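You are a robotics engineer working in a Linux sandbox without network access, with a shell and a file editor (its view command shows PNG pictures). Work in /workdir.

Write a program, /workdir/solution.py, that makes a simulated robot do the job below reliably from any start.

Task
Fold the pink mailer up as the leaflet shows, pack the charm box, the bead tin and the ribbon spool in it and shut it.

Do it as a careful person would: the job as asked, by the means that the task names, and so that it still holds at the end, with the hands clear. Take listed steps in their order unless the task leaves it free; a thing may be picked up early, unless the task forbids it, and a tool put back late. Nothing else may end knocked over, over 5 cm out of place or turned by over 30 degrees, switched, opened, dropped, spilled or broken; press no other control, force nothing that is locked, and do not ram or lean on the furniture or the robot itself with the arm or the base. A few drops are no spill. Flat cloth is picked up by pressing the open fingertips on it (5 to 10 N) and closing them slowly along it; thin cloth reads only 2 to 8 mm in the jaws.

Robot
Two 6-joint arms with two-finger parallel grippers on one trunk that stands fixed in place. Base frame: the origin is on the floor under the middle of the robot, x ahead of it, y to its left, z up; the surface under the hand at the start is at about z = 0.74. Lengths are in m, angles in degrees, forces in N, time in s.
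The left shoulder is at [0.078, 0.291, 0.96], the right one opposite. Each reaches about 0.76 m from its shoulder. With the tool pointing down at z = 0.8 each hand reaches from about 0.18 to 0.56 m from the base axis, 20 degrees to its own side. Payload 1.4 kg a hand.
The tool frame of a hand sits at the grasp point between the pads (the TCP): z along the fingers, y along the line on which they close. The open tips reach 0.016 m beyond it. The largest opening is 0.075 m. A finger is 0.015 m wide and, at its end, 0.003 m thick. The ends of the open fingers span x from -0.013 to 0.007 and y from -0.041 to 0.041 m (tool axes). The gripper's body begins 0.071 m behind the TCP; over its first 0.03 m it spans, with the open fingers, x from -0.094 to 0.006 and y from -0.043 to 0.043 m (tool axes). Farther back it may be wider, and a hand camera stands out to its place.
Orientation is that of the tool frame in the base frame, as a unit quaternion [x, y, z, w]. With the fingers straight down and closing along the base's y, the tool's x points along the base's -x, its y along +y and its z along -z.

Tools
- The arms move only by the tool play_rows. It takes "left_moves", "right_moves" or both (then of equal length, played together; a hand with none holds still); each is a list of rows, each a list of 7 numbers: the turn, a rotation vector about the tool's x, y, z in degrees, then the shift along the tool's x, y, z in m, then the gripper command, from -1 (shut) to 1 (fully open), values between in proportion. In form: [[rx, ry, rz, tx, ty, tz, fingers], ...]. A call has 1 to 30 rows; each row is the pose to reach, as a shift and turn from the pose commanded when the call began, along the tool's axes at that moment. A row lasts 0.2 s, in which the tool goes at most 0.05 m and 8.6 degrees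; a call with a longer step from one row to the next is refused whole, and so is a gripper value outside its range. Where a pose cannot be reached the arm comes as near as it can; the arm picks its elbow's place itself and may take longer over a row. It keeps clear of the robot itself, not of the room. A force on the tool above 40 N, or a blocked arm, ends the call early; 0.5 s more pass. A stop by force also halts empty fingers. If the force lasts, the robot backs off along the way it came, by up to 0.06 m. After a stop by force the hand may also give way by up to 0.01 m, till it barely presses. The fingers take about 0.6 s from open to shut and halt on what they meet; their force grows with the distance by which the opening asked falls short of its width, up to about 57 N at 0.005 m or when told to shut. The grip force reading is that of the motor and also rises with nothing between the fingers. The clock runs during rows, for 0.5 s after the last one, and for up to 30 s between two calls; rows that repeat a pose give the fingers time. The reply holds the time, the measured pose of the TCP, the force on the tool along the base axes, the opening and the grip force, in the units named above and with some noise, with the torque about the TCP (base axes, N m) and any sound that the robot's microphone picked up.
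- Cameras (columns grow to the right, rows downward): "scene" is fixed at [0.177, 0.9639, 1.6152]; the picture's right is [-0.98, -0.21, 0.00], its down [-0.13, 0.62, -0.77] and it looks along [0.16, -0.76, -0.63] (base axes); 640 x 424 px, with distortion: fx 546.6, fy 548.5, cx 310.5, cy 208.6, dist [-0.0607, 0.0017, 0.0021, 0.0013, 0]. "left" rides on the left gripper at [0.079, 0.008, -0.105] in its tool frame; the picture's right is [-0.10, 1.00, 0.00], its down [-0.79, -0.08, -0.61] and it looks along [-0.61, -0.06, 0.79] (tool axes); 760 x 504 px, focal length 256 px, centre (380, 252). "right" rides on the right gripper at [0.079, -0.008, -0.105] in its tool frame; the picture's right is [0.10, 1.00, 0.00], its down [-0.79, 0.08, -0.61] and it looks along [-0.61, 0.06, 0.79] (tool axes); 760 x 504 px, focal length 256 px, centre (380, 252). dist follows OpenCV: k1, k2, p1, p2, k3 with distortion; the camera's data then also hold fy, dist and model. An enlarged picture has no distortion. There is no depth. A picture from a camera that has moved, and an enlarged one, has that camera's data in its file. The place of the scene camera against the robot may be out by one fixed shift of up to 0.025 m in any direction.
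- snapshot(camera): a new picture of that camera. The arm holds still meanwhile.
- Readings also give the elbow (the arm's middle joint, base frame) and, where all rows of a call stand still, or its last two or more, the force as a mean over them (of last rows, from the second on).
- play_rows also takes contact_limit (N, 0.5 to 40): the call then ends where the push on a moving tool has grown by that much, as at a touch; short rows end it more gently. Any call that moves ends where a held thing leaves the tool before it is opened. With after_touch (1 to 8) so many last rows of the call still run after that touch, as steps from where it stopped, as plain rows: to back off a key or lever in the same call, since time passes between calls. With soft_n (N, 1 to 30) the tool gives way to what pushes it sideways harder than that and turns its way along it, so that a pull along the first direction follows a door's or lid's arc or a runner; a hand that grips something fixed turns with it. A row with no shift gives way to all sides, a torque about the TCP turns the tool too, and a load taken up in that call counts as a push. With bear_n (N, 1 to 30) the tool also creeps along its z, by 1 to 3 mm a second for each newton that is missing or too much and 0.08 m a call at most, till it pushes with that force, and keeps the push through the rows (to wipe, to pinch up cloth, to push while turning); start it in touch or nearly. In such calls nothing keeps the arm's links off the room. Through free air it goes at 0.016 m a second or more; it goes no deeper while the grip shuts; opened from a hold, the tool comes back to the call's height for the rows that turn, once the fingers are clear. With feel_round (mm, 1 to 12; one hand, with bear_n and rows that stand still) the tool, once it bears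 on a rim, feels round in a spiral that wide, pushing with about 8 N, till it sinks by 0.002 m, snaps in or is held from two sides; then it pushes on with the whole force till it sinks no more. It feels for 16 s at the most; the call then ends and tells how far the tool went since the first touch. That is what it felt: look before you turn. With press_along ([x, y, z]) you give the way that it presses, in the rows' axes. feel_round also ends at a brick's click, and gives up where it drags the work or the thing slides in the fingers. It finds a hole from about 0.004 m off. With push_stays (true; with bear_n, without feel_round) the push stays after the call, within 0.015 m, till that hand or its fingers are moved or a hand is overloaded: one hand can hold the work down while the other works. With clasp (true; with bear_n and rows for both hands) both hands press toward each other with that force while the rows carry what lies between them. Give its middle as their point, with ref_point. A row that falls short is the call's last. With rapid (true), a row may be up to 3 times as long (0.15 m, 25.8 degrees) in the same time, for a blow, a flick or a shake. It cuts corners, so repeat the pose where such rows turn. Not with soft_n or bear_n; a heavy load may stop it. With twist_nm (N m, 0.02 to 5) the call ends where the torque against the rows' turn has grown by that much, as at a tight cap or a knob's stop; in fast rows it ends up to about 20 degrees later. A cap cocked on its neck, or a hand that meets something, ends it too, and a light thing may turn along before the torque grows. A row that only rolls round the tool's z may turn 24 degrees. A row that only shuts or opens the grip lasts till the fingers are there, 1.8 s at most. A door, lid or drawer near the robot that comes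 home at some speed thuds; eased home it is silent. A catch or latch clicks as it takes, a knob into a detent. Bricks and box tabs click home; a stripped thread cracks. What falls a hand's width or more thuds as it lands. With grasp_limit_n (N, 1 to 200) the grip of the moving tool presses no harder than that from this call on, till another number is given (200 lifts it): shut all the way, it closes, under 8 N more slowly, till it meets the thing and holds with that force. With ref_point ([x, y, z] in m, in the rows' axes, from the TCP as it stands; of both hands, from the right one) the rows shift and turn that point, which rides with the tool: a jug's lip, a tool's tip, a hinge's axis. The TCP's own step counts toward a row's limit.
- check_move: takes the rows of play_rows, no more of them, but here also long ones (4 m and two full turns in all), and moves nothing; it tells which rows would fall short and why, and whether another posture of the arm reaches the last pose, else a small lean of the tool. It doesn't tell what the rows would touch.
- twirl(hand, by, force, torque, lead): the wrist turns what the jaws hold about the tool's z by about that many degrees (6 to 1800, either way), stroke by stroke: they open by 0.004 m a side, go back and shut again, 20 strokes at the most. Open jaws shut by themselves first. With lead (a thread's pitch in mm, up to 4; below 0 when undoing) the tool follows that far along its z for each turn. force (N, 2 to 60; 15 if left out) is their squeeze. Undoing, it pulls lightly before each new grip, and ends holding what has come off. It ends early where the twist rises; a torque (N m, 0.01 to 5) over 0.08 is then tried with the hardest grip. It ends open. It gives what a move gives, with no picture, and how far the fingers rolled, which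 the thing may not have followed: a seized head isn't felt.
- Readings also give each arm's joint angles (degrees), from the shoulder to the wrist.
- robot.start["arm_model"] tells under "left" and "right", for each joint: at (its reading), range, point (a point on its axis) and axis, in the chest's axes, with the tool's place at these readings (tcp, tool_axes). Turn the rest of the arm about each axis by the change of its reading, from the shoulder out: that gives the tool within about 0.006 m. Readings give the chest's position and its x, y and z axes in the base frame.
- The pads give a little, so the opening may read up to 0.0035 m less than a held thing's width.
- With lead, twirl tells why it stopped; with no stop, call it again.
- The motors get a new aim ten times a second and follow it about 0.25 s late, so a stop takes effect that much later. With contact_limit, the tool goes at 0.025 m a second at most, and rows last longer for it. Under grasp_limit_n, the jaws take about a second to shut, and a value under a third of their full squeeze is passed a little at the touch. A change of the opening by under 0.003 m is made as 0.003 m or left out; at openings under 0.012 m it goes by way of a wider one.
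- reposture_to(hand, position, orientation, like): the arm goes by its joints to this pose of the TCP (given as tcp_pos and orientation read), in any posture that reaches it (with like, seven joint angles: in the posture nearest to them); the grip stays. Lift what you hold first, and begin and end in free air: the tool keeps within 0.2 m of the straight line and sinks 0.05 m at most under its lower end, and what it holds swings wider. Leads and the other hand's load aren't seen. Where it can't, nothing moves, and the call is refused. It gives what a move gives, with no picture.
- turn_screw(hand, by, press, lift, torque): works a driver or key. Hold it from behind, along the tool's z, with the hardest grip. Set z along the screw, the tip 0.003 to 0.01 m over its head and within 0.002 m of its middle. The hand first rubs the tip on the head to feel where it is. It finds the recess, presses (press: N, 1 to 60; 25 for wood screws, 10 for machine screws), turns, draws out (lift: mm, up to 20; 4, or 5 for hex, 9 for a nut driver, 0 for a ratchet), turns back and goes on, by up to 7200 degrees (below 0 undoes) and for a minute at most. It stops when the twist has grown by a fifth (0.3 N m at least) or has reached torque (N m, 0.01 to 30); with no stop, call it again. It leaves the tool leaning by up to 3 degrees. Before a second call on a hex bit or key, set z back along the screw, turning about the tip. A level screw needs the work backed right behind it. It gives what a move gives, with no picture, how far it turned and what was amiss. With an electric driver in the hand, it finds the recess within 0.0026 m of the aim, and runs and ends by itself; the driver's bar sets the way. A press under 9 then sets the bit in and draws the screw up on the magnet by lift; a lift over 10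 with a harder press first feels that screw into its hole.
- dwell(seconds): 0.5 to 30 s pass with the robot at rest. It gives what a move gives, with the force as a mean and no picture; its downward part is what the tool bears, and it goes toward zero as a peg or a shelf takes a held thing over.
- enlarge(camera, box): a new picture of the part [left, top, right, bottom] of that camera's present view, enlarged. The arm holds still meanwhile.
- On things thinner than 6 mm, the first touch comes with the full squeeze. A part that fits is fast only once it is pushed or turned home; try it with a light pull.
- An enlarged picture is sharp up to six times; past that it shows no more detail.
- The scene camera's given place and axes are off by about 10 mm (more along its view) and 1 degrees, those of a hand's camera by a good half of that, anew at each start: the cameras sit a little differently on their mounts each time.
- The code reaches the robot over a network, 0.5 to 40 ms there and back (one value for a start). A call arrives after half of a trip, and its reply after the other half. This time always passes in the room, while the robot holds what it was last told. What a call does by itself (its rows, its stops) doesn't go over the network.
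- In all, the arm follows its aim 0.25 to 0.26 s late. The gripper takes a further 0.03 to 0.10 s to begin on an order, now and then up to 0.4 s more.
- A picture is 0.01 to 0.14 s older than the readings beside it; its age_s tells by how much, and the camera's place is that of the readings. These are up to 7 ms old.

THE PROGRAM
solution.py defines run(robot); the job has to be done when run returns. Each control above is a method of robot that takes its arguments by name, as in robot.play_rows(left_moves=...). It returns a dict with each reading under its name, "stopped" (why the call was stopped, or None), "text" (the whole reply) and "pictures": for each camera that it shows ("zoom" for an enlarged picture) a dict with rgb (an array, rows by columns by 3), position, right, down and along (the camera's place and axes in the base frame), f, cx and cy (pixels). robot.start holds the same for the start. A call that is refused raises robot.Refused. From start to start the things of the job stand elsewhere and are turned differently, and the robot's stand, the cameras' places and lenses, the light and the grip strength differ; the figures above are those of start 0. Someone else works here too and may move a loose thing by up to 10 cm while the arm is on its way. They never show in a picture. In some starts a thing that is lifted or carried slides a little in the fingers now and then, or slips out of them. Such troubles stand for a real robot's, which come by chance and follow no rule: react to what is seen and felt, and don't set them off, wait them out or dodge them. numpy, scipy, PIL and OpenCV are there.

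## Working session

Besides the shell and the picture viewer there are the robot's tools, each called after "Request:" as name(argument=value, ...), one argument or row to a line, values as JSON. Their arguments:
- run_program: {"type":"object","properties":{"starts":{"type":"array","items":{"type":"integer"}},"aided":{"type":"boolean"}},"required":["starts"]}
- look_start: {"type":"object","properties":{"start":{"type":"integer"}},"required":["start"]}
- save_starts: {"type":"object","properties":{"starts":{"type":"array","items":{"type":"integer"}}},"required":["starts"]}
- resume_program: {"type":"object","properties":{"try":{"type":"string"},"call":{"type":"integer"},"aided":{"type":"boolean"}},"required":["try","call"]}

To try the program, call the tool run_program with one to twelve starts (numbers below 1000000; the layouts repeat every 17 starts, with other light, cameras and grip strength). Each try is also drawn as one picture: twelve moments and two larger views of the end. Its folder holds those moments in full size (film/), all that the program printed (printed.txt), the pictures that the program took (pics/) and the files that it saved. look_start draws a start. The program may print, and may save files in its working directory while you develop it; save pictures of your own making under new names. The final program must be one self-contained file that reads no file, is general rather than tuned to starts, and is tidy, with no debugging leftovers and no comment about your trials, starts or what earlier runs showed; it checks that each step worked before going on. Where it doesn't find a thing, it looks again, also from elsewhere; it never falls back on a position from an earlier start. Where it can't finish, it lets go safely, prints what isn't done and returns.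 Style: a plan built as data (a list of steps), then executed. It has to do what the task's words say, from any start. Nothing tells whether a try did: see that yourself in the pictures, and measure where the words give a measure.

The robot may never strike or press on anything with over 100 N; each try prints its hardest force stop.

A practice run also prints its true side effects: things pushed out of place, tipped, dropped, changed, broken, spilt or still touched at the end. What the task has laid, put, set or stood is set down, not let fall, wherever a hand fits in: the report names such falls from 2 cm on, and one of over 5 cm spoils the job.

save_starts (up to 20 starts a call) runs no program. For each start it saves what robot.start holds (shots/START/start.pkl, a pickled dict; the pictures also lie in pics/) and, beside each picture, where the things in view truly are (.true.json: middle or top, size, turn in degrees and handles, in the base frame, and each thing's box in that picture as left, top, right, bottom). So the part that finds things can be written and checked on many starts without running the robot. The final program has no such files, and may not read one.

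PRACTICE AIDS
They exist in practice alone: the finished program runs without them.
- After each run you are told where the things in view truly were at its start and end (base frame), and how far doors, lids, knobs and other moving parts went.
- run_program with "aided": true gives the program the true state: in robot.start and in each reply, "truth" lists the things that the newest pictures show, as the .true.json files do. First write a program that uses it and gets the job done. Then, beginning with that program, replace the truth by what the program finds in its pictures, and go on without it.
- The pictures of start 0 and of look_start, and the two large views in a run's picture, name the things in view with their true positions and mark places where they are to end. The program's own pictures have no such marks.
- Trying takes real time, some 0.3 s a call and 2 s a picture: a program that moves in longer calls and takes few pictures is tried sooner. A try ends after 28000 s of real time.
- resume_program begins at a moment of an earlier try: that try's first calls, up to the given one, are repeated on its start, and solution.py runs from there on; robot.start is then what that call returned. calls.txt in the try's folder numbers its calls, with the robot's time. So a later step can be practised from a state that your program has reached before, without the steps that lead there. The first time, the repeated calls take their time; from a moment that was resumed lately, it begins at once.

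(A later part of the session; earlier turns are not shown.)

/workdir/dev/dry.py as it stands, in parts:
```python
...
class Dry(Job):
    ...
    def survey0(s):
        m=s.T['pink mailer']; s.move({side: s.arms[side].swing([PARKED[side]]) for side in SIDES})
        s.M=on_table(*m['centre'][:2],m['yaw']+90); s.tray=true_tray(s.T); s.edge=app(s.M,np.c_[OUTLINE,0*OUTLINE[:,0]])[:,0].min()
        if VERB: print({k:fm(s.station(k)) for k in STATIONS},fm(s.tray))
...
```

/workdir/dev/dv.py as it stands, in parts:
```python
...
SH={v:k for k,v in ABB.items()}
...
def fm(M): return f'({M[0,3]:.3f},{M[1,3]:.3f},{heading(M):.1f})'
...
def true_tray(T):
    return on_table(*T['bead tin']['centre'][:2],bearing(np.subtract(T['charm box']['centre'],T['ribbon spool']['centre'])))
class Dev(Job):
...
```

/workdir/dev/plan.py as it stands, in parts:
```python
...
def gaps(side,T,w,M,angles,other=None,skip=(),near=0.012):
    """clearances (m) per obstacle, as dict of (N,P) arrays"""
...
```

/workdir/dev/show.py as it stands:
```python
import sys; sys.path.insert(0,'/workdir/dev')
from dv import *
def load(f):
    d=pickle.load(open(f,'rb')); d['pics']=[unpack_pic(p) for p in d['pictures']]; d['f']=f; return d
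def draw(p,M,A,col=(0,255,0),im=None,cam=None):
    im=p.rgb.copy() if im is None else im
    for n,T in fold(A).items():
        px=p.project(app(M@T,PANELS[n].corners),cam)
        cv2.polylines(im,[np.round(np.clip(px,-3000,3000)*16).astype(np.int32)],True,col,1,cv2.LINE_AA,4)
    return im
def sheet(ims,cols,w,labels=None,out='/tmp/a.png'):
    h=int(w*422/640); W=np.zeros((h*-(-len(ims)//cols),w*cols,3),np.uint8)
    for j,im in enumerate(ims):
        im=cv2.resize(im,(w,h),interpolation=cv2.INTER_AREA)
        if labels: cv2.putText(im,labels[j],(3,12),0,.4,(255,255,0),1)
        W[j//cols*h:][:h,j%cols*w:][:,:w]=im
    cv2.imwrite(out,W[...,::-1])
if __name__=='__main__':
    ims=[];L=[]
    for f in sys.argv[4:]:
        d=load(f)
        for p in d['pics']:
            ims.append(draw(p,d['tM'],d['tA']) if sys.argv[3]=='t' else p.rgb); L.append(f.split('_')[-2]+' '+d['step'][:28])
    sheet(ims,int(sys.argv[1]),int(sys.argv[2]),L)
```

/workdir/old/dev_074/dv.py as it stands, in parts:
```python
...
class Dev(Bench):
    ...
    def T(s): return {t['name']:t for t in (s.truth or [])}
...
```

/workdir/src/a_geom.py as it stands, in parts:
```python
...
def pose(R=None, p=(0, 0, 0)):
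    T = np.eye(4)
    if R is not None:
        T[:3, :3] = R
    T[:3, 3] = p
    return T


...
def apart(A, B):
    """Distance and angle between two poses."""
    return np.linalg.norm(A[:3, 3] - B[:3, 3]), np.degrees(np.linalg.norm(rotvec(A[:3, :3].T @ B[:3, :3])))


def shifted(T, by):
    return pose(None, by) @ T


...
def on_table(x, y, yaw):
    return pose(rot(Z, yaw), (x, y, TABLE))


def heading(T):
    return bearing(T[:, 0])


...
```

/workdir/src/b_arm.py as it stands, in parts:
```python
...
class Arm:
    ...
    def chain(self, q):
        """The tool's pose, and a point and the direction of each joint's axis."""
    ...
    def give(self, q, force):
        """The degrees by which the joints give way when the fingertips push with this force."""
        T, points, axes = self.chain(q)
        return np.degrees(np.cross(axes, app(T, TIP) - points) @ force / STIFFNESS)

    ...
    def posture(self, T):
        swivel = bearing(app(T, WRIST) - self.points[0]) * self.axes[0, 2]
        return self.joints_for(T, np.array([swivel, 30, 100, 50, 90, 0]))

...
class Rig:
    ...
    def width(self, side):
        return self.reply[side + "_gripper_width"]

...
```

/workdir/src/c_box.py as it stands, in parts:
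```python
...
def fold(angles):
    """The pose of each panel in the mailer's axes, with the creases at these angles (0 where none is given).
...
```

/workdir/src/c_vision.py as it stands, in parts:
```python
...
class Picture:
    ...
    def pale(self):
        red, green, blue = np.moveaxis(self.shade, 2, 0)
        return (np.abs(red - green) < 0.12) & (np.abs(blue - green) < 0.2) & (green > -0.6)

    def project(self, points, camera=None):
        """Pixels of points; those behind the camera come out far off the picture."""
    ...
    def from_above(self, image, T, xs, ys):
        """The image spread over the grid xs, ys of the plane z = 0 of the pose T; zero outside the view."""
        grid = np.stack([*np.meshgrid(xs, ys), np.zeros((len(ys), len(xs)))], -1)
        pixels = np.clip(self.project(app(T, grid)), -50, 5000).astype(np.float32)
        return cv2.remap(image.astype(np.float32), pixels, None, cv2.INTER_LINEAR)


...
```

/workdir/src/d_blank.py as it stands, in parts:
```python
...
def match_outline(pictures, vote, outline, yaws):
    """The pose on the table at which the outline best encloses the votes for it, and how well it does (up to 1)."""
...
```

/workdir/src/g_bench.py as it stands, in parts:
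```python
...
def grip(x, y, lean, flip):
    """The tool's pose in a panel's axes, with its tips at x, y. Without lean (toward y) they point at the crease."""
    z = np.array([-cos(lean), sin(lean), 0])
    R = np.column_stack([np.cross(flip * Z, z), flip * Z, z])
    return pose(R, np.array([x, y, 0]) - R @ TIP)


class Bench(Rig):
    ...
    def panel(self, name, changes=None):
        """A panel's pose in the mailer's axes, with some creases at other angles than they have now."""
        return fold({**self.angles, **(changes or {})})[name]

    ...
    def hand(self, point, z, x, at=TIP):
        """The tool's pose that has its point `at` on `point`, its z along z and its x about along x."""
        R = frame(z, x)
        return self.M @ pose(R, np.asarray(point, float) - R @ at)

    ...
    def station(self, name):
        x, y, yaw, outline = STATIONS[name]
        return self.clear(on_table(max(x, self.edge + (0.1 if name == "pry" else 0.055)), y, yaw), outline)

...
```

View /tmp/a.png

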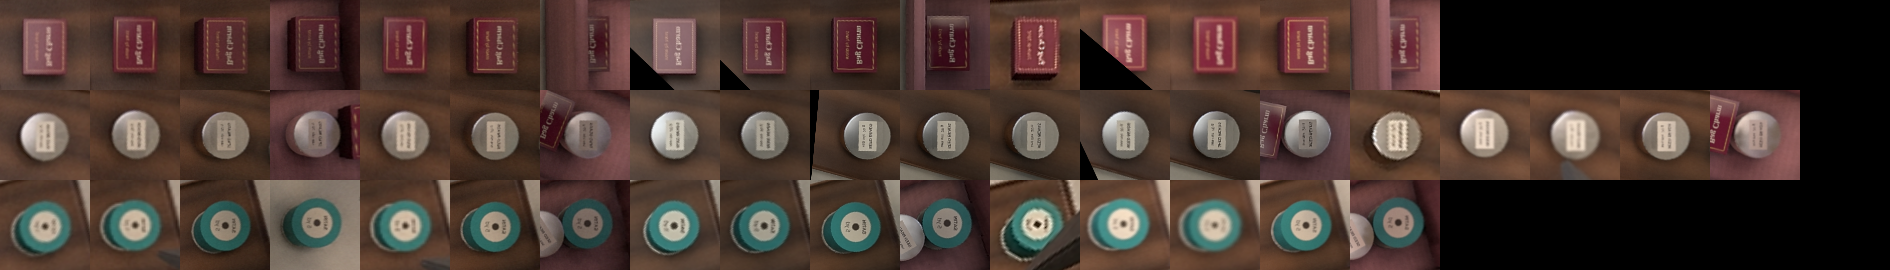

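```bash
cd /workdir; export OMP_NUM_THREADS=1; cat > src/f_items.py <<'E'
# ---------------------------------------------------------------- the tray and what is to be packed

TRAY_HALF, TRAY_FLOOR, ITEM_HEIGHT = np.array([0.145, 0.06]), 0.004, 0.017

# An item is gripped across its width. Its colour is told by its red and blue against its green, and by how much print it bears.
Item = namedtuple("Item", "length width round hole colour")
ITEMS = {"charm box": Item(0.044, 0.056, False, 0, lambda red, green, blue, print_: (red > 0.12) & (blue > 0) & (print_ > 0.015)),
         "bead tin": Item(0.048, 0.048, True, 0, lambda red, green, blue, print_: (abs(red) < 0.2) & (blue > -0.1) & (green > -1)),
         "ribbon spool": Item(0.05, 0.05, True, 0.016, lambda red, green, blue, print_: red < -0.25)}


def rectangle(half_x, half_y):
    return np.array([(-half_x, -half_y), (half_x, -half_y), (half_x, half_y), (-half_x, half_y)])


def find_tray(pictures):
    def vote(picture):
        return (picture.colour[..., 1] < 0.45) * 1.0 - picture.pale()

    return match_outline(pictures, vote, rectangle(*TRAY_HALF), range(-90, 90, 3))


def edge_field(image, least):
    """At each pixel the doubled direction of the edge there, as a vector of a length up to 1."""
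    dx, dy = (cv2.Sobel(np.atleast_3d(image).astype(np.float32), cv2.CV_32F, *d).reshape(*image.shape[:2], -1) / 8 for d in ((1, 0), (0, 1)))
    return np.dstack([(dx * dx - dy * dy).sum(2), 2 * (dx * dy).sum(2)]) / ((dx * dx + dy * dy).sum(2, keepdims=True) + least ** 2)


def item_pattern(item, yaw, cell):
    """What the edge field and the colour vote of the item's top look like, weighted so that a perfect match makes 1."""
    grid = np.arange(-round(0.04 / cell), round(0.04 / cell) + 1) * cell
    x, y = np.tensordot(rot(Z, -yaw)[:2, :2], np.meshgrid(grid, grid), 1)
    beyond = np.hypot(x, y) - item.width / 2 if item.round else np.maximum(abs(x) - item.length / 2, abs(y) - item.width / 2)
    rim, inside = np.exp(-(beyond / max(cell, 0.001)) ** 2), (beyond < -0.002) & (np.hypot(x, y) >= item.hole)
    return np.dstack([0.6 * edge_field(beyond, 1e-6) * (rim / rim.sum())[..., None], 0.4 * inside / inside.sum()]).astype(np.float32)


def match_item(picture, item, around, reach, cell, yaws):
    """The pose, within reach of the pose `around` and at its height, at which the item's top fits best, and how well."""
    steps = np.arange(-round((reach + 0.04) / cell), round((reach + 0.04) / cell) + 1) * cell
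    top = shifted(around, ITEM_HEIGHT * Z)
    shade = cv2.GaussianBlur(picture.from_above(picture.shade + 9, top, steps, steps), (0, 0), 0.0007 / cell) - 9
    green = shade[..., 1]
    print_ = cv2.GaussianBlur(abs(green - cv2.GaussianBlur(green, (0, 0), 0.002 / cell)), (0, 0), 0.004 / cell)
    vote = item.colour(shade[..., 0] - green, green, shade[..., 2] - green, print_) * 2.0 - 1
    field = (np.dstack([edge_field(shade, 25 * cell), vote]) * (green > -4)[..., None]).astype(np.float32)
    best, margin = (-1, None), round(0.04 / cell)
    for yaw in [0] if item.round else yaws:
        _, score, _, (i, j) = cv2.minMaxLoc(cv2.matchTemplate(field, item_pattern(item, yaw, cell), cv2.TM_CCORR))
        if score > best[0]:
            best = score, around @ pose(rot(Z, yaw), (steps[i + margin], steps[j + margin], 0))
    return best[::-1]


def find_item(picture, name, around, reach):
    """The pose of the middle of the item's bottom, or None."""
    place, _ = match_item(picture, ITEMS[name], around, reach, 0.0015, range(-90, 90, 6))
    place, score = match_item(picture, ITEMS[name], place, 0.004, 0.0005, range(-5, 6))
    return place if score > 0.6 else None


E
cat > dev/ti.py <<'E'
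import sys; sys.path.insert(0,'/workdir/dev')
from show import *
for f in sys.argv[1:]:
    d=load(f); p=d['pics'][0]; o=f.split('/')[-2][-7:]+' '+f.split('_')[-2]+' '+d['at'][:8]
    for n in ITEMS:
        t=d['T'].get(n); t0=time.time()
        P,s0=match_item(p,ITEMS[n],shifted(on_table(.42,.05,0),.004*Z),.25,.0015,range(-90,90,6)); P,s=match_item(p,ITEMS[n],P,.004,.0005,range(-5,6))
        I=d['off']@pose(rot(Z,t['yaw']+90),np.array(t['centre'])-.0085*Z); e=(P-I)[:2,3]*1000
        px=p.project(app(I,.017*Z)); vis=(px>10).all() and px[0]<750 and px[1]<260
        o+=f" |{'*' if d.get('name')==n else ' '}{'v' if vis else ' '}{s:.2f} "+(f'{e[0]:4.1f},{e[1]:4.1f}' if abs(e).max()<9.9 else ' FAR     ')+(f' {(heading(P)-heading(I)+90)%180-90:3.0f}' if n[0]=='c' else '')
    print(o)
E
python3 dev/ti.py runs/083_start8/data_*_item.pkl runs/0[78]*/data_*_tray.pkl runs/078_start3/data_*item.pkl > /tmp/o1 & python3 dev/ti.py runs/083_start14/data_*_item.pkl runs/079_start3/data_*item.pkl; wait; cat /tmp/o1
```

```text
start14 0602 look_for |*v0.93 -0.8, 0.1   0 | v0.99 -1.3,-0.5 | v0.97 -0.8,-0.1
start14 0605 take:30 |*v0.90 -0.2,-0.9   0 |  0.99 -1.3,-1.5 |  0.26 -1.3,-2.1
start14 0629 pack:91 |*v0.86 -2.0,-1.2  -1 |  0.58  FAR      |  0.07  FAR     
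start14 0636 look_for | v0.80 -1.7, 2.2   0 |*v0.99 -0.8,-0.5 | v0.96 -0.3,-0.1
start14 0639 take:30 | v0.41  FAR      -29 |*v0.97  FAR      | v0.98 -0.8, 0.9
start14 0642 take:30 | v0.46  FAR      -63 |*v0.98  0.1, 0.1 |  0.97 -1.8, 0.4
start14 0645 take:30 | v0.40  FAR       18 |*v0.98 -0.4, 0.1 |  0.96 -1.8, 0.4
start14 0659 look_for | v0.80 -1.4, 2.0   0 |*v0.98 -0.4,-0.9 | v0.97 -0.8,-0.1
start14 0662 take:30 |  0.51  FAR        1 |*v0.97  0.1,-1.4 |  0.78  0.2,-0.6
start14 0686 pack:91 | v0.85 -3.2,-2.0   0 |*v0.96 -1.8,-0.7 |  0.06  FAR     
start14 0693 look_for | v0.81 -1.6, 2.7   0 | v0.93 -2.3, 2.8 |*v0.97 -0.8, 0.4
start14 0696 take:30 |  0.42  FAR        0 |  0.59  FAR      |*v0.98 -0.3, 1.4
start14 0720 pack:91 |  0.48  FAR       -5 | v0.93 -1.4,-0.7 |*v0.94 -2.1,-1.8
_start3 0602 look_for |*v0.91 -0.6,-0.9   1 | v0.99 -0.8,-0.4 | v0.96 -0.6, 0.7
_start3 0605 take:30 |*v0.73 -0.7, 0.2   1 |  0.99 -0.8, 0.1 |  0.93  0.4, 0.2
_start3 0629 pack:91 |*v0.51 -2.0,-1.8  -0 |  0.62  FAR      |  0.07  FAR     
_start3 0636 look_for | v0.78  1.1, 0.2  -0 |*v0.99 -0.3,-0.4 | v0.96 -0.1, 0.7
_start3 0639 take:30 | v0.43  FAR      -45 |*v0.99 -0.8, 0.6 | v0.98 -0.6, 1.2
_start3 0663 pack:91 | v0.68 -0.1,-4.4  -3 |*v0.89 -1.6,-1.4 |  0.07  FAR     
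_start3 0670 look_for | v0.72  0.8,-1.7  -2 | v0.92 -0.6, 1.6 |*v0.96 -0.1, 0.7
_start3 0673 take:30 |  0.29  FAR      -71 |  0.62  FAR      |*v0.98 -0.6, 1.7
_start3 0697 pack:91 |  0.54  FAR       85 | v0.92 -1.1,-0.9 |*v0.94 -1.6,-1.5
_start8 0643 look_for |*v0.91 -0.5,-1.3   1 | v0.99 -0.9,-0.9 | v0.95 -0.3,-0.1
_start8 0646 take:30 |*v0.80  0.5,-0.8  -0 |  0.99 -1.4,-0.4 |  0.88  0.2,-0.6
_start8 0670 pack:91 |*v0.68 -2.4,-3.1  -1 |  0.63  FAR      |  0.06  FAR     
_start8 0677 look_for | v0.69  1.4, 0.6  -1 |*v0.99 -0.9,-0.9 | v0.95 -0.3,-0.6
_start8 0680 take:30 |  0.19  FAR      -62 |*v0.99 -0.4, 0.6 | v0.97  0.2,-0.1
_start8 0704 pack:91 | v0.83  0.1, 0.0  -1 |*v0.90 -1.9,-1.2 |  0.07  FAR     
_start8 0711 look_for | v0.71  0.8,-1.1  -1 | v0.63 -0.4, 4.3 |*v0.95 -0.8,-0.1
_start8 0714 take:30 |  0.15  FAR      -51 |  0.56  FAR      |*v0.97  0.2,-0.1
_start8 0738 pack:91 |  0.45  FAR       -6 | v0.79 -1.9,-1.2 |*v0.97 -2.2,-2.3
_start3 0102 survey:1 | v0.94 -0.6, 0.6  -0 | v0.99 -0.8, 1.1 | v0.97 -0.1, 1.7
start14 0102 survey:1 | v0.91 -0.8, 0.1  -1 | v0.99 -0.8,-0.5 | v0.97 -0.8, 0.4
_start4 0102 survey:1 | v0.92  1.3,-0.8   0 | v0.99  0.7, 0.2 | v0.93  1.7,-1.3
_start8 0102 survey:1 | v0.76 -1.0,-3.3  -0 | v0.99 -1.9,-2.4 | v0.96 -1.8,-1.6
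_start3 0602 look_for |*v0.92 -0.6,-1.4   1 | v0.99 -0.3,-0.9 | v0.96 -0.6, 0.2
_start3 0605 take:27 |*v0.75 -1.0,-0.3   1 | v0.99 -0.8, 0.1 |  0.86  0.4, 0.2
_start3 0627 pack:86 |*v0.84 -1.3,-1.1  -0 |  0.54  FAR      |  0.06  FAR     
_start3 0634 look_for | v0.87  0.2, 3.9   1 |*v0.99 -0.3,-1.4 | v0.96 -0.1,-0.8
_start3 0637 take:27 | v0.88  1.2, 7.4   1 |*v0.99 -0.3,-0.4 | v0.98 -0.1, 0.2
_start3 0659 pack:86 | v0.87 -0.7,-0.2  -0 |*v0.94 -1.8,-0.6 |  0.06  FAR     
_start3 0666 look_for | v0.89 -0.1, 3.4   1 | v0.97 -0.8, 2.9 |*v0.96 -0.6, 0.2
_start3 0669 take:27 |  0.40  FAR       77 |  0.61  FAR      |*v0.98 -0.1, 0.7
_start3 0691 pack:86 |  0.15  FAR      -63 |  0.55  FAR      |*v0.92 -2.4, 2.0
```

```bash
cd /workdir; for r in 083_start14 083_start8; do echo $r; grep -E "latch_side|roll_side|heard" runs/$r/log.txt | cut -c1-170 | awk '/roll_side/{n++; if (n%11>8 || n%11==0) print; next} {print}'; done
```

```text
083_start14
452 roll_side:272    r[-2 -73 27] e[2 -2 3] f[-0.6 0.7 -2.5] w38.4 |1,2,-0 t0 RBE=96 RIW=44 RWT=99 RFE=94
454 roll_side:272    r[-4 -74 12] e[4 -1 4] f[-0.7 -0.1 0.5] w38.2 |1,2,-0 t0 RIW=53
456 roll_side:272    r[-4 -77 12] e[4 -1 4] f[-0.8 -0 3.8] w33.6 |1,2,-0 t0 RBE=94 RIW=57
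460 latch_side:277   r[-4 -80 12] e[4 -1 4] f[-0.9 -0.1 3.8] w27.6 |0,3,-0 t0 ROW=89 RBE=90 RIW=65 RWT=97 RFE=90
462 latch_side:277   r[-4 -81 12] e[4 -2 5] f[-1.1 -0.3 4.4] w23.9 |0,3,-0 t0 RIW=78 RWT=87
466 latch_side:277   r[-5 -86 13] e[5 0 5] f[-0.6 0.1 3.6] w18.4 |2,2,0 t0 RIW=108 RWT=70
468 latch_side:277   r[-3 -87 17] e[4 -1 2] f[-0.4 -0.1 2] w12.4 |2,2,0 t0 
470 latch_side:277   r[-4 -88 17] e[4 -2 2] f[0.1 -0.1 1.1] w10.1 |2,2,-0 t0 RIW=110
473 latch_side:280   r[-4 -89 15] e[4 -2 -1] f[1.5 -0.2 -8.5] w10.1 |2,2,-0 t0 
475 latch_side:280   r[-5 -88 11] e[5 -2 3] f[-0.7 -0.3 -5.6] w10.1 |2,2,-0 t0 
477 latch_side:280   r[-6 -88 8] e[6 -2 6] f[-1.5 -0.2 -7.4] w10.1 |2,2,-0 t0 
479 latch_side:283   r[-4 -88 7] e[-1 0 0] f[-0.6 -0 1.3] w10.1 |2,2,-0 t0 
481 latch_side:284   r[-6 -88 6] e[0 -1 2] f[-0.7 -0.2 2.4] w40.0 |2,2,-0 t0 
483 latch_side:285   r[6 -87 88] e[1 -1 0] f[0.2 -0.3 -0.3] w40.0 |2,2,-0 t0 
539 roll_side:272    l[-5 72 21] e[5 4 9] f[-0.3 0.3 -2.1] w38.2 |-3,-3,-1 t0 LBE=95 LWT=99 LFE=93 LIW=48
541 roll_side:272    l[-6 75 6] e[5 1 9] f[0.2 0.6 -0.7] w38.2 |-3,-3,-1 t0 LIW=56
543 roll_side:272    l[-5 76 7] e[5 2 9] f[0.2 0.4 1.4] w34.3 |-3,-3,-1 t0 LIW=58
547 latch_side:277   l[-4 79 11] e[4 2 5] f[-0.1 0.7 1.7] w28.3 |-3,-3,-1 t0 LOW=89 LBE=90 LWT=80 LFE=90 LIW=82
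549 latch_side:277   l[-3 85 14] e[3 -2 3] f[-0 -0.1 1] w23.0 |-3,-3,-1 t0 LWT=71 LIW=104
551 latch_side:277   l[-2 86 16] e[2 0 2] f[-0.3 0.2 0.7] w17.9 |-3,-3,-1 t0 
553 latch_side:277   l[-3 86 16] e[2 2 3] f[-0.2 0.6 1] w13.8 |-3,-2,-1 t0 
555 latch_side:277   l[-3 88 16] e[2 2 4] f[-0.3 0.5 0.7] w9.2 |-3,-2,-1 t0 LIW=110
558 latch_side:280   l[-4 89 14] e[3 2 0] f[0.3 0.2 -5.4] w9.2 |-3,-2,-1 t0 
    ! 560 heard: click, click
560 latch_side:280   l[-5 89 13] e[5 1 1] f[0.2 0.4 -8.5] w9.2 |-3,-2,-1 t0 LWT=80 LIW=100
562 latch_side:283   l[-3 88 14] e[-2 1 -2] f[-0 0.1 -0.5] w9.2 |-3,-2,-1 t0 
564 latch_side:284   l[-4 90 13] e[-1 -1 0] f[-0.2 0.2 -0.2] w40.3 |-3,-2,-1 t0 
566 latch_side:285   l[4 92 90] e[2 -2 2] f[0.1 -0.3 -0.3] w40.3 |-3,-2,-1 t0 
083_start8
493 roll_side:272    r[-4 -72 26] e[4 -4 4] f[-0.7 0.2 -1.5] w38.2 |-2,3,-1 t0 RFE=94 RWT=99 RIW=44
495 roll_side:272    r[-5 -73 12] e[5 -3 4] f[-0.6 -0.7 0.5] w38.1 |-2,3,-1 t0 RIW=52 RBE=94
497 roll_side:272    r[-5 -75 12] e[5 -3 4] f[-0.9 -0.6 4.5] w32.3 |-1,4,-1 t0 RIW=58
499 latch_side:277   r[-5 -78 13] e[5 -3 3] f[-0.4 -0.7 1.8] w28.2 |-1,4,-1 t0 RFE=90 ROW=89 RWT=83 RIW=80 RBE=90
501 latch_side:277   r[-5 -80 12] e[5 -3 5] f[-1 -0.8 4.1] w23.5 |-1,4,-1 t0 RWT=86
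505 latch_side:277   r[-6 -85 14] e[6 -1 4] f[-0.8 -0.2 3.9] w18.4 |-1,3,-1 t0 RWT=70 RIW=109
507 latch_side:277   r[-5 -86 16] e[5 -2 3] f[-0.4 -0.3 2.7] w13.3 |-1,3,-1 t0 
509 latch_side:277   r[-4 -87 16] e[4 -3 3] f[-0.1 -0.6 2] w9.4 |-1,3,-1 t0 
    ! 512 heard: click, click
512 latch_side:280   r[-5 -87 14] e[5 -3 0] f[1 -0.4 -6.8] w9.5 |-1,3,-1 t0 RWT=80 RIW=100
514 latch_side:283   r[-5 -87 14] e[0 0 0] f[-0.1 -0.2 0.5] w9.4 |-1,3,-1 t0 
516 latch_side:284   r[-6 -87 14] e[1 -1 0] f[0.1 -0.3 0.2] w40.5 |-1,3,-1 t0 
518 latch_side:285   r[8 -88 94] e[-1 0 0] f[0.4 -0.2 -1.1] w40.5 |-1,3,-1 t0 
574 roll_side:272    l[0 70 23] e[0 5 7] f[-0.7 0.1 -2.7] w38.2 |-0,-4,-1 t0 LFE=94 LWT=99 LIW=47 LBE=95
576 roll_side:272    l[-1 74 10] e[1 2 6] f[-0.3 0.5 -1.1] w38.2 |-0,-4,-1 t0 LIW=56
578 roll_side:272    l[-1 74 8] e[1 4 8] f[-0.1 0.4 1.2] w34.3 |-0,-3,-1 t0 LIW=57
580 latch_side:277   l[-1 78 10] e[1 3 6] f[-0.2 0.4 1.2] w28.4 |-0,-4,-1 t0 LFE=91 LOW=89 LWT=89 LIW=74 LBE=91
582 latch_side:277   l[-1 79 11] e[1 4 6] f[0.1 0.3 0.5] w23.6 |-0,-4,-1 t0 LWT=85 LIW=81
586 latch_side:277   l[-1 82 12] e[1 3 6] f[-0.1 0.4 1.2] w16.3 |-0,-4,-1 t0 LWT=73 LIW=100
590 latch_side:277   l[-2 85 13] e[2 3 6] f[-0.7 0.9 2.3] w12.9 |-1,-2,-1 t1 LWT=70 LIW=106
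592 latch_side:277   l[-2 87 13] e[2 3 6] f[-0.2 0.6 1.5] w9.2 |-1,-2,-1 t1 LIW=110
597 latch_side:280   l[-3 88 10] e[3 2 4] f[-0.2 0.7 -3.4] w9.2 |-1,-2,-1 t0 LWT=72 LIW=108
599 latch_side:280   l[-4 88 9] e[4 2 5] f[-0.2 0.8 -7] w9.2 |-1,-2,-1 t0 LWT=74 LIW=106
    ! 601 heard: click, click
601 latch_side:280   l[-5 89 7] e[5 2 7] f[-0.3 1 -11.2] w9.4 |-1,-1,-1 t0 FW=89 LWT=80 LIW=100
603 latch_side:283   l[-3 88 8] e[-2 1 -1] f[0 0 -0.5] w9.2 |-1,-1,-1 t0 
605 latch_side:284   l[-3 88 8] e[-2 1 -1] f[0.1 0 -0.7] w40.1 |-1,-2,-1 t0 
607 latch_side:285   l[4 87 83] e[3 1 3] f[0 0.2 0.6] w40.1 |-1,-2,-1 t0 
```

```bash
cd /workdir; sed -n '1,/== pry/p' runs/083_start8/log.txt | grep -E "==|seen|calib|tray|slide:(4[5-9]|5[0-9])|!" | cut -c1-190; sed -n '1,/== pry/p' runs/083_start14/log.txt | grep -E "==|seen|calib|slide:(4[5-9]|5[0-9])|!|Troub" | cut -c1-190; cat dev/dry.py
```

```text
== find the mailer #1 call 0 t=0
calibrated (0.437,-0.112,24.5) true (0.428,-0.105,25.3)
100 find_tray:21     l[63 284 224] e[-1 0 2] f[-0.1 0.1 1.1] w60.0 |-0,-1,-0 t0 
tray (0.460,0.235,-3.0) (0.445,0.246,175.9)
  seen (0.437,-0.112,24.3) 
== slide the blank between the hands #1 call 106 t=88
115 slide:45         l[71 107 3] e[-3 -4 0] f[1.1 -2.6 -6.3] w0.0 r[-217 -195 -2] e[3 1 5] f[-1.4 0.5 -1] w0.0 |-14,-55,-20 t0 
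117 slide:47         l[70 106 82] e[-2 -2 1] f[-0.4 -0.3 0.2] w0.0 r[-215 -195 83] e[1 1 0] f[0.2 0.2 0.4] w0.0 |-13,-56,-20 t0 
  seen (0.447,-0.169,4.7) 
== slide the blank between the hands #2 call 121 t=105
130 slide:45         l[49 120 4] e[-5 -1 -1] f[0.7 -2 -5.4] w0.0 r[-25 -244 -1] e[-9 4 4] f[-3.2 -0.4 -1.8] w0.0 |-35,-36,-21 t0 
132 slide:47         l[48 120 84] e[-3 -1 -1] f[-0.3 -0.4 -0.4] w0.0 r[-36 -239 82] e[2 -1 1] f[0 -0.1 1.3] w0.0 |-35,-36,-21 t0 
  seen (0.415,-0.207,-16.8) 
== slide the blank between the hands #3 call 136 t=122
145 slide:45         l[-8 204 3] e[2 -2 0] f[-1.2 -0.9 -5.7] w0.0 r[102 -149 -2] e[5 1 5] f[-1.6 -0.6 -2.5] w0.0 |-9,-1,-2 t0 
147 slide:47         l[-4 203 84] e[-2 -1 -1] f[0 -0.3 -0.6] w0.0 r[106 -149 82] e[1 1 1] f[-0 0.2 1.2] w0.0 |-9,-0,-2 t0 
  seen (0.407,-0.205,-19.0) 
== slide the blank between the hands #4 call 151 t=137
160 slide:45         l[-8 205 3] e[4 -1 0] f[-1.3 -0.5 -5.4] w0.0 r[116 -142 -1] e[12 2 4] f[-0.8 -0.5 -2.5] w0.0 |-8,-1,-2 t0 
162 slide:47         l[-3 205 83] e[-1 -1 0] f[-0.2 -0.2 0] w0.0 r[126 -141 81] e[1 1 2] f[-0.1 0.2 1.4] w0.0 |-8,-1,-2 t0 
  seen (0.399,-0.204,-21.0) 
== slide the blank between the hands #5 call 166 t=151
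175 slide:45         l[-8 207 3] e[4 -1 0] f[-1.3 0.3 -5.4] w0.0 r[141 -133 1] e[4 2 2] f[-1.6 -0.4 -3.5] w0.0 |-11,0,-3 t0 
177 slide:47         l[-2 205 83] e[-1 1 0] f[-0 -0 -0.2] w0.0 r[144 -132 81] e[1 1 2] f[0 0.3 0.5] w0.0 |-12,0,-3 t0 
  seen (0.389,-0.200,-23.6) 
== pry the front of the blank up #1 call 181 t=166
== find the mailer #1 call 0 t=0
calibrated (0.283,-0.113,-36.7) true (0.276,-0.115,-36.5)
  seen (0.283,-0.113,-36.7) 
== slide the blank between the hands #1 call 106 t=88
    ! 113 stopped in row 2 (left hand): the force on the tool passed its limit at 40 N (the readings are from after the stop); the commanded pose is now the measured one
Trouble in the step 'slide the blank between the hands': stopped in row 2 (left hand): the force on the tool passed its limit at 40 N (the readings are from after the stop); the commanded po
  seen (0.283,-0.113,-36.7) 
== slide the blank between the hands #2 call 125 t=103
134 slide:45         l[94 194 3] e[-4 -4 0] f[1.1 -0.8 -4.4] w0.0 r[323 -83 4] e[15 2 -1] f[3.9 0.7 -6.5] w0.0 |107,-2,6 t0 
136 slide:47         l[91 194 82] e[-2 -5 1] f[-0.3 -0.6 0.1] w0.0 r[336 -79 80] e[2 -2 3] f[-0 -0.3 1.1] w0.0 |107,-3,6 t0 
  seen (0.368,-0.180,-30.4) 
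== pry the front of the blank up #1 call 140 t=120
import sys; sys.path.insert(0,'/workdir/dev')
from dv import *
import plan,json
class Fake:
    class Refused(Exception): pass
class Dry(Job):
    n=0; rows=0
    def __init__(s,k):
        r=Fake(); r.start=pickle.load(open(f'/workdir/shots/{k}/start.pkl','rb')); Job.__init__(s,r); s.k=k; s.T={}
        for f in glob.glob(f'/workdir/shots/{k}/pics/*.true.json'):
            d=json.load(open(f)); s.T.update({t['name']:t for t in (d if isinstance(d,list) else d['things'])})
        s.items={n:pose(rot(Z,s.T[n]['yaw']+90),np.array(s.T[n]['centre'])-.0085*Z) for n in ITEMS}; s.msgs=[]; s.outcome={}
    def survey(s):
        if os.environ.get('FROM'): return s.skip()
        s.survey0()
    def skip(s):
        s.survey0(); s.M=s.station('left side')
        for p in PLAN:
            if os.environ['FROM'] in p.what: break
            s.angles.update(p.outcome)
            if 'pack the' in p.what: s.packed[p.what[9:]]=0; s.M=s.station('pack')
        s.see()
    def survey0(s):
        m=s.T['pink mailer']; s.move({side: s.arms[side].swing([PARKED[side]]) for side in SIDES})
        s.M=on_table(*m['centre'][:2],m['yaw']+90); s.tray=true_tray(s.T); s.edge=app(s.M,np.c_[OUTLINE,0*OUTLINE[:,0]])[:,0].min()
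        if VERB: print({k:fm(s.station(k)) for k in STATIONS},fm(s.tray))
    def demand(s,c,o):
        if 'reach' in o: Job.demand(s,c,o)
    def look(s,*a): pass
    def glance(s,*a): pass
    def estimate(s,p,o): s.angles.update(o)
    def spot(s,side,name,near=None): return near if near is not None else s.items[name]
    def set_down(s,name,T,w): Job.set_down(s,name,T,w); s.items[name]=pose(None,app(T,TIP)-.007*Z)
    def note_command(s,arm,part,stopped): Job.note_command(s,arm,part,stopped); arm.q=arm.wanted
    def perform(s,step):
        s.attempt=s.tries[step.what]
        try: step.action(s); s.see(step.outcome)
        except Trouble as t: s.msgs.append(f'TROUBLE {step.what} {t} {[x.lineno for x in traceback.extract_tb(t.__traceback__)][1:3]}'); raise
    def see(s,outcome=None):
        s.angles.update(outcome or {}); Job.see(s,outcome)
    def call(s,name,**kw):
        s.n+=1
        if name=='play_rows':
            L={k:np.array([a.command@nudge(np.r_[r[:3],np.array(r[3:6])*1000]) for r in kw[k+'_moves']]) for k,a in s.arms.items()}; s.rows+=len(L['left']); worst={}
            def note(n,d,f,lim,i):
                if d.min()<worst.get(n,(lim,))[0]: worst[n]=(d.min(),f[d.argmin()],i)
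            for k in SIDES:
                if np.abs(L[k]-s.arms[k].command).max()<1e-6: continue
                M=s.M if s.M is not None else on_table(5,5,0)
                g,far,room,q=plan.gaps(k,inv(M)@L[k],s.arms[k].opening,M,s.angles)
                for i in range(len(room)):
                    note('plate'+k[0],g['plate'][i],far,.008,i); note('room'+k[0],room[i:i+1]/1000,[0],.002,i)
                    if not s.busy[k] or caller().startswith(('pack','take','set_down')):
                        for n in (PANELS if not s.busy[k] else ['lid','tuck flap','left lid wing','right lid wing','left outer wall','right inner wall','left inner wall','back wall','front wall']): note(k[0]+'-'+SH.get(n,n),g[n][i],far,.008,i)
            for i in range(len(L['left'])):
                if np.linalg.norm(L['left'][i,:3,3]-L['right'][i,:3,3])<.38:
                    g,far,_,_=plan.gaps('left',L['left'][i:i+1],s.arms['left'].opening,np.eye(4),{},('right',L['right'][i],s.arms['right'].opening),skip=PANELS); note('hands',g['other'][0],far,-.002,i)
            if worst: s.msgs.append(f'{caller()}{"" if caller()!="see" else "("+str(list(s.tries)[-1][:18])+")"} '+' '.join(f'{n}:{d*1000:.0f}@{f*1000:.0f}r{i}/{len(L["left"])}' for n,(d,f,i) in worst.items()))
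        return {'text':'','stopped':None}
PLAN[0]=PLAN[0]._replace(action=Dry.survey)
def one(k):
    import io,contextlib
    s=Dry(k)
    try:
        with contextlib.redirect_stdout(sys.stdout if VERB else io.StringIO()): work_through(s)
    except Trouble: pass
    return k,s.msgs,s.n,s.rows,{a[:12]:b for a,b in s.tries.items() if b>1}
VERB=len(sys.argv)==2
if __name__=='__main__':
    from multiprocessing import Pool
    ks=[int(a) for a in sys.argv[1:]] or range(17)
    if VERB:
        k,m,n,r,t=one(ks[0]); print('\n'.join(m)); print(n,r,t)
    else:
        import re,collections; agg=collections.OrderedDict()
        for k,m,n,r,t in Pool(2).map(one,ks):
            for l in m:
                if l.startswith('TROUBLE'): print(k,l); continue
                w=l.split(') ') if l.startswith('see(') else l.split(' ',1)
                for it in w[1].split(): a,b=it.split(':'); agg.setdefault((w[0],a),{}); d=agg[w[0],a]; d[k]=min(d.get(k,99),int(b.split('@')[0]))
        for (a,b),d in agg.items(): print(a,b,(f'all {min(d.values())}..{max(d.values())}' if len(d)>9 else ' '.join(f'{k}:{v}' for k,v in d.items())))
```

```bash
cd /workdir; export OMP_NUM_THREADS=1; grep -E -A7 "Trouble" runs/083_start4/log.txt | cut -c1-330 | head -12; grep -E "pry:|seen|tray" runs/083_start4/log.txt | cut -c1-200 | head -14; sed -n 1,134p dev/plan.py | grep -vE "^\s*$" | cut -c1-220 | head -60
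```

```text
Trouble in the step 'pry the front of the blank up': left hand would fall short: row 11, 12 (row 11: the arm would meet the other arm; short by 0.008 m and 1.0 degrees; no clear posture reaches the last pose from here; it does with the tool turned by [-7.0, -12.0, 4.0] degrees about the base axes)
143 work_through:77  l[-99 55 3] e[3 3 0] f[0.5 0.2 -0.4] w50.3 |-0,0,0 t0 
145 work_through:77  l[-91 54 6] e[-5 5 -3] f[-0.6 0.4 -0.1] w70.3 |-0,0,0 t0 
147 work_through:77  l[-105 77 107] e[3 -1 3] f[-0.1 -0 0.8] w70.5 |-0,0,0 t0 
149 work_through:77  r[101 -18 2] e[-6 -1 -4] f[-0.3 -0 -1.6] w0.0 |-0,0,0 t0 
151 work_through:77  r[92 -29 107] e[0 -1 0] f[0.2 0.3 -1] w0.0 |-0,-0,0 t0 
153 work_through:77  l[-91 89 283] e[1 1 2] f[-0.4 0.2 0.6] w70.5 r[28 -167 249] e[1 0 0] f[0.3 0.2 -0.2] w0.0 |-0,-0,0 t0 
  seen (0.373,-0.244,-25.6) 
--
Trouble in the step 'pry the front of the blank up': left hand would fall short: row 11, 12 (row 11: the arm would meet the other arm; short by 0.006 m and 1.0 degrees; no clear posture reaches the last pose from here; it does with the tool turned by [-7.0, -12.0, 4.0] degrees about the base axes)
177 work_through:77  l[-98 56 4] e[3 2 0] f[1 -0.2 -1.1] w50.3 |0,0,0 t0 
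179 work_through:77  l[-97 57 4] e[2 1 0] f[0.9 -0.6 -1.4] w70.5 |-0,-0,-0 t0 
100 find_tray:21     l[-288 366 273] e[1 0 2] f[-0.2 0.1 1.8] w60.0 |-0,-0,0 t0 
tray (0.550,0.050,3.0) (0.548,0.051,-176.8)
  seen (0.435,-0.285,-28.8) 
  seen (0.373,-0.244,-25.8) 
132 pry:70           l[-111 56 106] e[-1 -1 0] f[0 0.1 0.2] w50.3 |-0,0,0 t0 
134 pry:71           l[-104 54 11] e[1 1 -3] f[0 -0 -0.4] w50.3 |-0,-0,0 t0 
136 pry:72           l[-104 54 3] e[1 1 -1] f[0.1 0 -2.1] w50.3 |-0,-0,0 t0 
138 pry:73           l[-97 56 4] e[1 -1 -1] f[2.7 -0.1 -1.7] w50.5 |-0,0,0 t0 
140 pry:74           l[-96 58 3] e[-1 -3 -1] f[7 -0.4 -3.6] w50.9 |-0,0,0 t0 
141 pry:76           l[-96 58 3] e[-1 -3 -1] f[7 -0.4 -3.6] w50.9 |-0,0,0 t0 
  seen (0.373,-0.244,-25.6) 
166 pry:70           l[-112 55 106] e[0 0 1] f[0.5 -0.1 -0.3] w50.3 |-0,0,-0 t0 
168 pry:71           l[-103 53 10] e[0 2 -2] f[-0.1 0.1 -0.1] w50.3 |-0,-0,-0 t0 
170 pry:72           l[-103 52 4] e[1 3 -1] f[0.2 0.1 -2.3] w50.3 |-0,-0,-0 t0 
import sys; sys.path.insert(0,'/workdir/dev')
from dv import *
def hand_cloud(w=0.0,side='right'):
    P=[]
    zs=[16,12,8,2,-4,-10,-18,-26,-34,-42,-52,-60,-68]
    for z in zs:
        x0=np.interp(-z,[-16,8,42,52,68],[-7,-27,-62,-96,-96]); t=np.interp(-z,[-16,8,42,52,68],[3.3,7,24,27,29])
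        for x in np.linspace(x0,7,max(2,int((7-x0)/12)+2)):
            for s in(1,-1):
                P.append((x,s*(t+w*500),z,0))
                if w>0.01 or x in(x0,7): P.append((x,s*w*500,z,0))
    for x in np.linspace(-85,-4,6):
        for y in np.linspace(-33,33,5):
            if x in(-85,-4) or abs(y)==33: P.append((x,y,-80,11))
    P+=[(-44,0,z,30) for z in(-110,-135,-160,-180)]+[(-84,0,-100,16)]+[(x,0,-123,7) for x in range(-10,70,12)]+[(84,8*SIGN[side],-118,20)]
    P=np.array(P,float)/1000
    return P[:,:3],P[:,3]
def ik(side,T):
    """vectorised; returns room (deg), q-ish, extra spheres"""
    R=T[:,:3,:3]; W=T[:,:3,3]+R@np.array([-.044,0,-.167]); b=np.array([.06,.3*SIGN[side],.96])
    d=W-b; r=np.hypot(d[:,0],d[:,1]); e=np.c_[d[:,:2]/r[:,None],0*r]; n=np.cross(Z,e); z=R[:,:,2]
    zr=(z*e).sum(1); zn=(z*n).sum(1); pitch=np.degrees(np.arctan2(-z[:,2],zr)); j5=np.degrees(np.arcsin(np.clip(zn,-1,1)))
    d4=e*cos(pitch)[:,None]-Z*sin(pitch)[:,None]; a5=-e*sin(pitch)[:,None]-Z*cos(pitch)[:,None]
    j6=np.degrees(np.arctan2((np.cross(a5,R[:,:,0])*z).sum(1),(a5*R[:,:,0]).sum(1)))
    pr=r-.02-.0737*cos(pitch); pz=d[:,2]+.0737*sin(pitch); D=np.hypot(pr,pz); L1,L2=.264,.2522
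    c=(D*D-L1*L1-L2*L2)/(2*L1*L2); bend=np.degrees(np.arccos(np.clip(c,-1,1)))
    up=np.degrees(np.arctan2(pz,pr)+np.arctan2(L2*sin(bend),L1+L2*cos(bend))); j2=90-up; j3=bend+13.7; j4=pitch-j2-(j3-90)
    room=np.min([88-abs(j4),75-abs(j5),118-abs(j6),j3-35,175-j3,118-j2],axis=0); room[c>1]=-30
    J4=W-.0737*d4; El=b+e*(.02+L1*cos(up))[:,None]+Z*(L1*sin(up))[:,None]
    ex=np.stack([W-a5*.04,W-a5*.062,J4,J4*.8+El*.2,J4*.6+El*.4,J4*.4+El*.6,J4*.2+El*.8,El],1)
    return room,np.c_[j2,j3,j4,j5,j6],ex
EXR=np.array([.03,.03,.042,.035,.035,.035,.035,.045])
def panel_dist(P,poses,names=None):
    out={}
    for n,T in poses.items():
        if names is not None and n not in names: continue
        L=(P-T[:3,3].astype(np.float32))@T[:3,:3].astype(np.float32); C=PANELS[n].corners[:,:2]; E=np.roll(C,-1,0)-C
        N=np.c_[E[:,1],-E[:,0]]/np.linalg.norm(E,axis=1)[:,None]
        d2=(L[...,:2]@N.T.astype(np.float32)-(N*C).sum(1).astype(np.float32)).max(-1)
        out[n]=np.hypot(np.maximum(d2,0),L[...,2])-CARD/2
    return out
def body(side,T,w,M):
    """points (box frame) and radii of hands at box-frame poses T"""
    P,r=hand_cloud(w,side); room,q,ex=ik(side,M@T)
    pts=np.concatenate([np.einsum('nij,pj->npi',T[:,:3,:3],P)+T[:,None,:3,3],app(inv(M),ex)],1)
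    far=np.r_[np.minimum(np.linalg.norm(P-(0,w/2,.016),axis=1),np.linalg.norm(P-(0,-w/2,.016),axis=1)),np.full(len(EXR),.2)]
    return pts.astype(np.float32),np.r_[r,EXR],far,room,q
def gaps(side,T,w,M,angles,other=None,skip=(),near=0.012):
    """clearances (m) per obstacle, as dict of (N,P) arrays"""
    pts,r,far,room,q=body(side,T,w,M)
    g={n:d-r for n,d in panel_dist(pts,fold(angles)).items() if n not in skip}
    g['table']=pts[...,2]-r
    Wd=app(M,pts); g['plate']=np.hypot(np.maximum(Wd[...,0]-.175,0),np.maximum(np.maximum(.775-Wd[...,2],Wd[...,2]-.86),0))-r
    if other is not None:
        from scipy.spatial import cKDTree
        op,orr,_,_,_=body(other[0],other[1][None],other[2],M); op=op[0]
        sm=orr==0; d=cKDTree(op[sm]).query(pts,distance_upper_bound=.1)[0]
        big=(np.linalg.norm(pts[:,:,None]-op[~sm],axis=-1)-orr[~sm]).min(-1)
        g['other']=np.minimum(d,big)-r-.018
    return g,far,room,q
```

```bash
cd /workdir; export OMP_NUM_THREADS=1; cat > /tmp/p.py <<'E'
import sys; sys.path.insert(0,'/workdir/dev')
from dry import *
from scipy.spatial import cKDTree
s=Dry(4); s.survey0()
def test(M,pin,zl=-0.325,v=0.055,xl=Y,pp=(0.105,-0.015),show=False):
    s.M=M; R=s.arms['right']; Lf=s.arms['left']; T=s.hand((*pp,CARD),*pin); q,rr=R.posture(T); f=-22*Z
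    f=f/max(1,*np.divide(apart(R.chain(q)[0],R.chain(q+R.give(q,f))[0]),MOST_GIVE)); Rc=R.chain(q+R.give(q,f))[0]; out=[]
    for a in (0,20,40,58):
        tilt=6+.3*a; Tl=s.hand((0.059-.178*cos(a),v,.178*sin(a)),(sin(tilt),zl,-cos(tilt)),xl,(0,-.025,TIP[2])); ql,rl=Lf.posture(Tl)
        Lc=Lf.chain(ql+Lf.give(ql,s.vec(rot(Y,a)@(7.5,0,min(a/8,2)))))[0]; g=[]
        for A,B in ((Lc,T),(Lc,Rc)):
            G=plan.gaps('left',A[None],.05,np.eye(4),{},('right',B,0),skip=PANELS)[0]['other'][0]; g.append(G.min()*1000)
        out.append(f'{g[0]:.0f}/{g[1]:.0f}({rl:.0f})')
    return f'R{rr:.0f} {np.linalg.norm(f):.0f}N '+' '.join(out)
for M in (on_table(.375,-.195,-26),on_table(.373,-.244,-25.6),on_table(.39,-.244,-20),on_table(.36,-.244,-32)):
    print(fm(M))
    print(' now',test(M,((0.08,0.2,-0.98),(-0.5,-0.87,0))))
    print(' a  ',test(M,((-0.1,0.25,-0.96),(-0.3,-0.95,0))))
    print(' b  ',test(M,((-0.25, 0.28, -0.93), (-0.1, -1, 0))))
    print(' c  ',test(M,((0.08,0.2,-0.98),(-0.5,-0.87,0)),zl=-.45))
    print(' d  ',test(M,((0.0,0.3,-0.96),(-0.4,-0.9,0)),zl=-.4))
E
python3 /tmp/p.py
```

```text
(0.375,-0.195,-26.0)
 now R59 22N 57/49(58) 61/45(55) 44/28(51) 22/12(46)
 a   R46 22N 73/67(58) 77/63(55) 60/43(51) 41/25(46)
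 b   R35 22N 85/80(58) 84/73(55) 70/53(51) 51/38(46)
 c   R59 22N 62/50(59) 66/48(58) 49/36(56) 29/22(52)
 d   R57 22N 70/60(59) 74/62(59) 62/47(54) 42/34(50)
(0.373,-0.244,-25.6)
 now R58 22N 58/48(51) 52/43(49) 42/22(44) 20/6(31)
 a   R44 22N 74/66(51) 64/58(49) 54/38(44) 35/19(31)
 b   R32 22N 86/72(51) 70/61(49) 60/44(44) 45/28(31)
 c   R58 22N 63/49(58) 67/46(56) 46/30(50) 27/16(40)
 d   R55 22N 71/60(55) 76/59(53) 59/41(48) 40/26(37)
(0.390,-0.244,-20.0)
 now R54 22N 58/38(48) 42/32(47) 30/12(41) 15/-2(24)
 a   R39 22N 70/51(48) 50/43(47) 42/27(41) 27/9(24)
 b   R25 22N 70/55(48) 50/40(47) 42/29(41) 31/14(24)
 c   R54 22N 63/47(57) 60/39(56) 42/20(50) 22/8(37)
 d   R50 22N 71/59(53) 65/49(52) 51/31(47) 36/18(32)
(0.360,-0.244,-32.0)
 now R54 22N 58/50(50) 62/48(49) 46/30(44) 24/11(34)
 a   R50 22N 74/69(50) 78/68(49) 63/48(44) 44/28(34)
 b   R38 22N 85/82(50) 84/81(49) 75/58(44) 55/41(34)
 c   R54 22N 63/51(56) 67/52(54) 51/37(49) 31/20(41)
 d   R55 22N 71/61(54) 75/65(52) 63/50(47) 44/34(38)
```

```bash
cd /workdir; export OMP_NUM_THREADS=1; ls runs/083_start14 | grep -v -E "^(data|state)_"; grep -E "fold_back|hold_front|pinch" runs/083_start14/log.txt | awk '$1>220 && $1<258' | cut -c1-200; cat > /tmp/p.py <<'E'
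import sys; sys.path.insert(0,'/workdir/dev')
from dry import *
s=Dry(14); s.survey0(); s.M=s.station('fold'); print(fm(s.M))
GR=grip(0.08, -0.065, 33, 1)
for y,lean,fw in ((-.06,-15,80),(-.06,-25,80),(-.06,-35,80),(-.06,-15,70),(-.06,-25,70),(-.07,-30,72),(-.06,0,70),(-.06,-25,62)):
    s.angles={'front wall':fw}; T=s.panel('front wall')@grip(.032,y,lean,-1); o=''
    for bw,lid in ((130,-30),(146,-46)):
        A={'front wall':fw,'back wall':bw,'lid':lid}; Rr=s.M@fold(A)['lid']@GR
        g,far,room,q=plan.gaps('left',T[None],0,s.M,A,('right',inv(s.M)@Rr,0))
        o+=' | '+' '.join(f"{SH.get(n,n)}:{g[n].min()*1000:.0f}@{g[n][0].argmin()-len(far)}" for n in('lid','tuck flap','left lid wing','right lid wing','other','plate','table') if g[n].min()<.04)
    print(y,lean,fw,f'room {room[0]:.0f}',o)
E
python3 /tmp/p.py
```

```text
calls.txt
film
film.png
log.txt
pics
printed.txt
solution.py
223 hold_front:118   l[-66 45 80] e[0 2 2] f[-0 0.1 0.4] w40.0 r[255 -224 214] e[2 -1 0] f[0.1 -0.3 -0.5] w40.3 |0,0,-0 t0 
226 hold_front:118   l[-63 58 31] e[0 2 2] f[-0.3 -0.1 1] w40.0 |0,0,-0 t0 
228 hold_front:118   l[-63 58 31] e[1 1 2] f[-0.3 -0.1 1.1] w2.3 |0,0,-0 t0 
230 hold_front:120   l[-67 57 29] e[2 3 4] f[0.1 0.2 -9.3] w2.3 |-0,-0,-0 t0 FW=80
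232 fold_back:130    r[136 -132 239] e[0 0 1] f[0.4 -1 2.5] w40.3 |-0,-0,-0 t0 
235 fold_back:131    r[198 -104 145] e[1 1 2] f[0.7 -0.7 1.2] w40.3 |0,0,0 t0 
237 fold_back:131    r[156 -67 102] e[3 2 2] f[1.2 -1.1 1.6] w40.3 |-0,-0,0 t0 
239 fold_back:131    r[156 -67 102] e[3 2 2] f[1.2 -0.9 1.5] w2.1 |0,0,0 t0 
241 fold_back:133    r[-5 -69 115] e[-2 4 1] f[-0.8 1.7 -16.2] w2.3 |-1,-0,-1 t0 BW=138 LBE=-3 RBE=-3 LID=-37
244 fold_back:136    r[90 -65 137] e[3 0 2] f[1.1 -1.3 2.6] w2.1 |0,0,0 t1 BW=87 LBE=-6 RBE=-6 LID=-20
246 fold_back:137    r[91 -65 137] e[3 0 2] f[0.9 -1.1 2.2] w2.1 |0,0,0 t1 
248 fold_back:137    r[91 -65 137] e[3 0 2] f[0.9 -1 2.2] w40.0 |0,0,0 t0 BW=82
250 fold_back:137    r[118 -108 202] e[1 0 -1] f[0.3 -0.4 1.3] w40.0 |-1,0,-0 t0 BW=80
252 fold_back:138    l[-65 58 31] e[0 2 2] f[-0.4 -0.1 0.9] w2.3 |-1,0,-0 t0 
254 fold_back:138    l[-66 59 31] e[0 1 2] f[-0.4 -0.1 0.7] w40.3 |-1,0,-0 t0 
256 fold_back:138    l[-79 42 95] e[2 -1 4] f[-0.5 -0.1 1.5] w40.3 |-1,0,-0 t0 
(0.375,-0.120,-65.0)
-0.06 -15 80 room 49  | LID:39@-30 TF:8@-7 LLW:39@-32 table:31@-239 | LID:25@-30 TF:10@-7 LLW:27@-32 other:26@-9 table:31@-239
-0.06 -25 80 room 46  | LID:39@-32 TF:2@-7 LLW:40@-34 other:11@-8 table:30@-239 | LID:25@-30 TF:3@-7 LLW:28@-32 other:8@-8 table:30@-239
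-0.06 -35 80 room 43  | LID:39@-32 TF:-3@-7 other:-21@-7 table:28@-239 | LID:25@-30 TF:-5@-7 LLW:31@-34 other:-26@-8 table:28@-239
-0.06 -15 70 room 50  | table:29@-239 | TF:39@-7 table:29@-239
-0.06 -25 70 room 47  | other:26@-7 table:28@-239 | TF:34@-7 other:21@-7 table:28@-239
-0.07 -30 72 room 46  | TF:31@-7 other:15@-7 table:28@-239 | TF:25@-7 other:12@-7 table:28@-239
-0.06 0 70 room 56  | table:30@-245 | table:30@-245
-0.06 -25 62 room 46  | table:26@-239 | other:38@-7 table:26@-239
```

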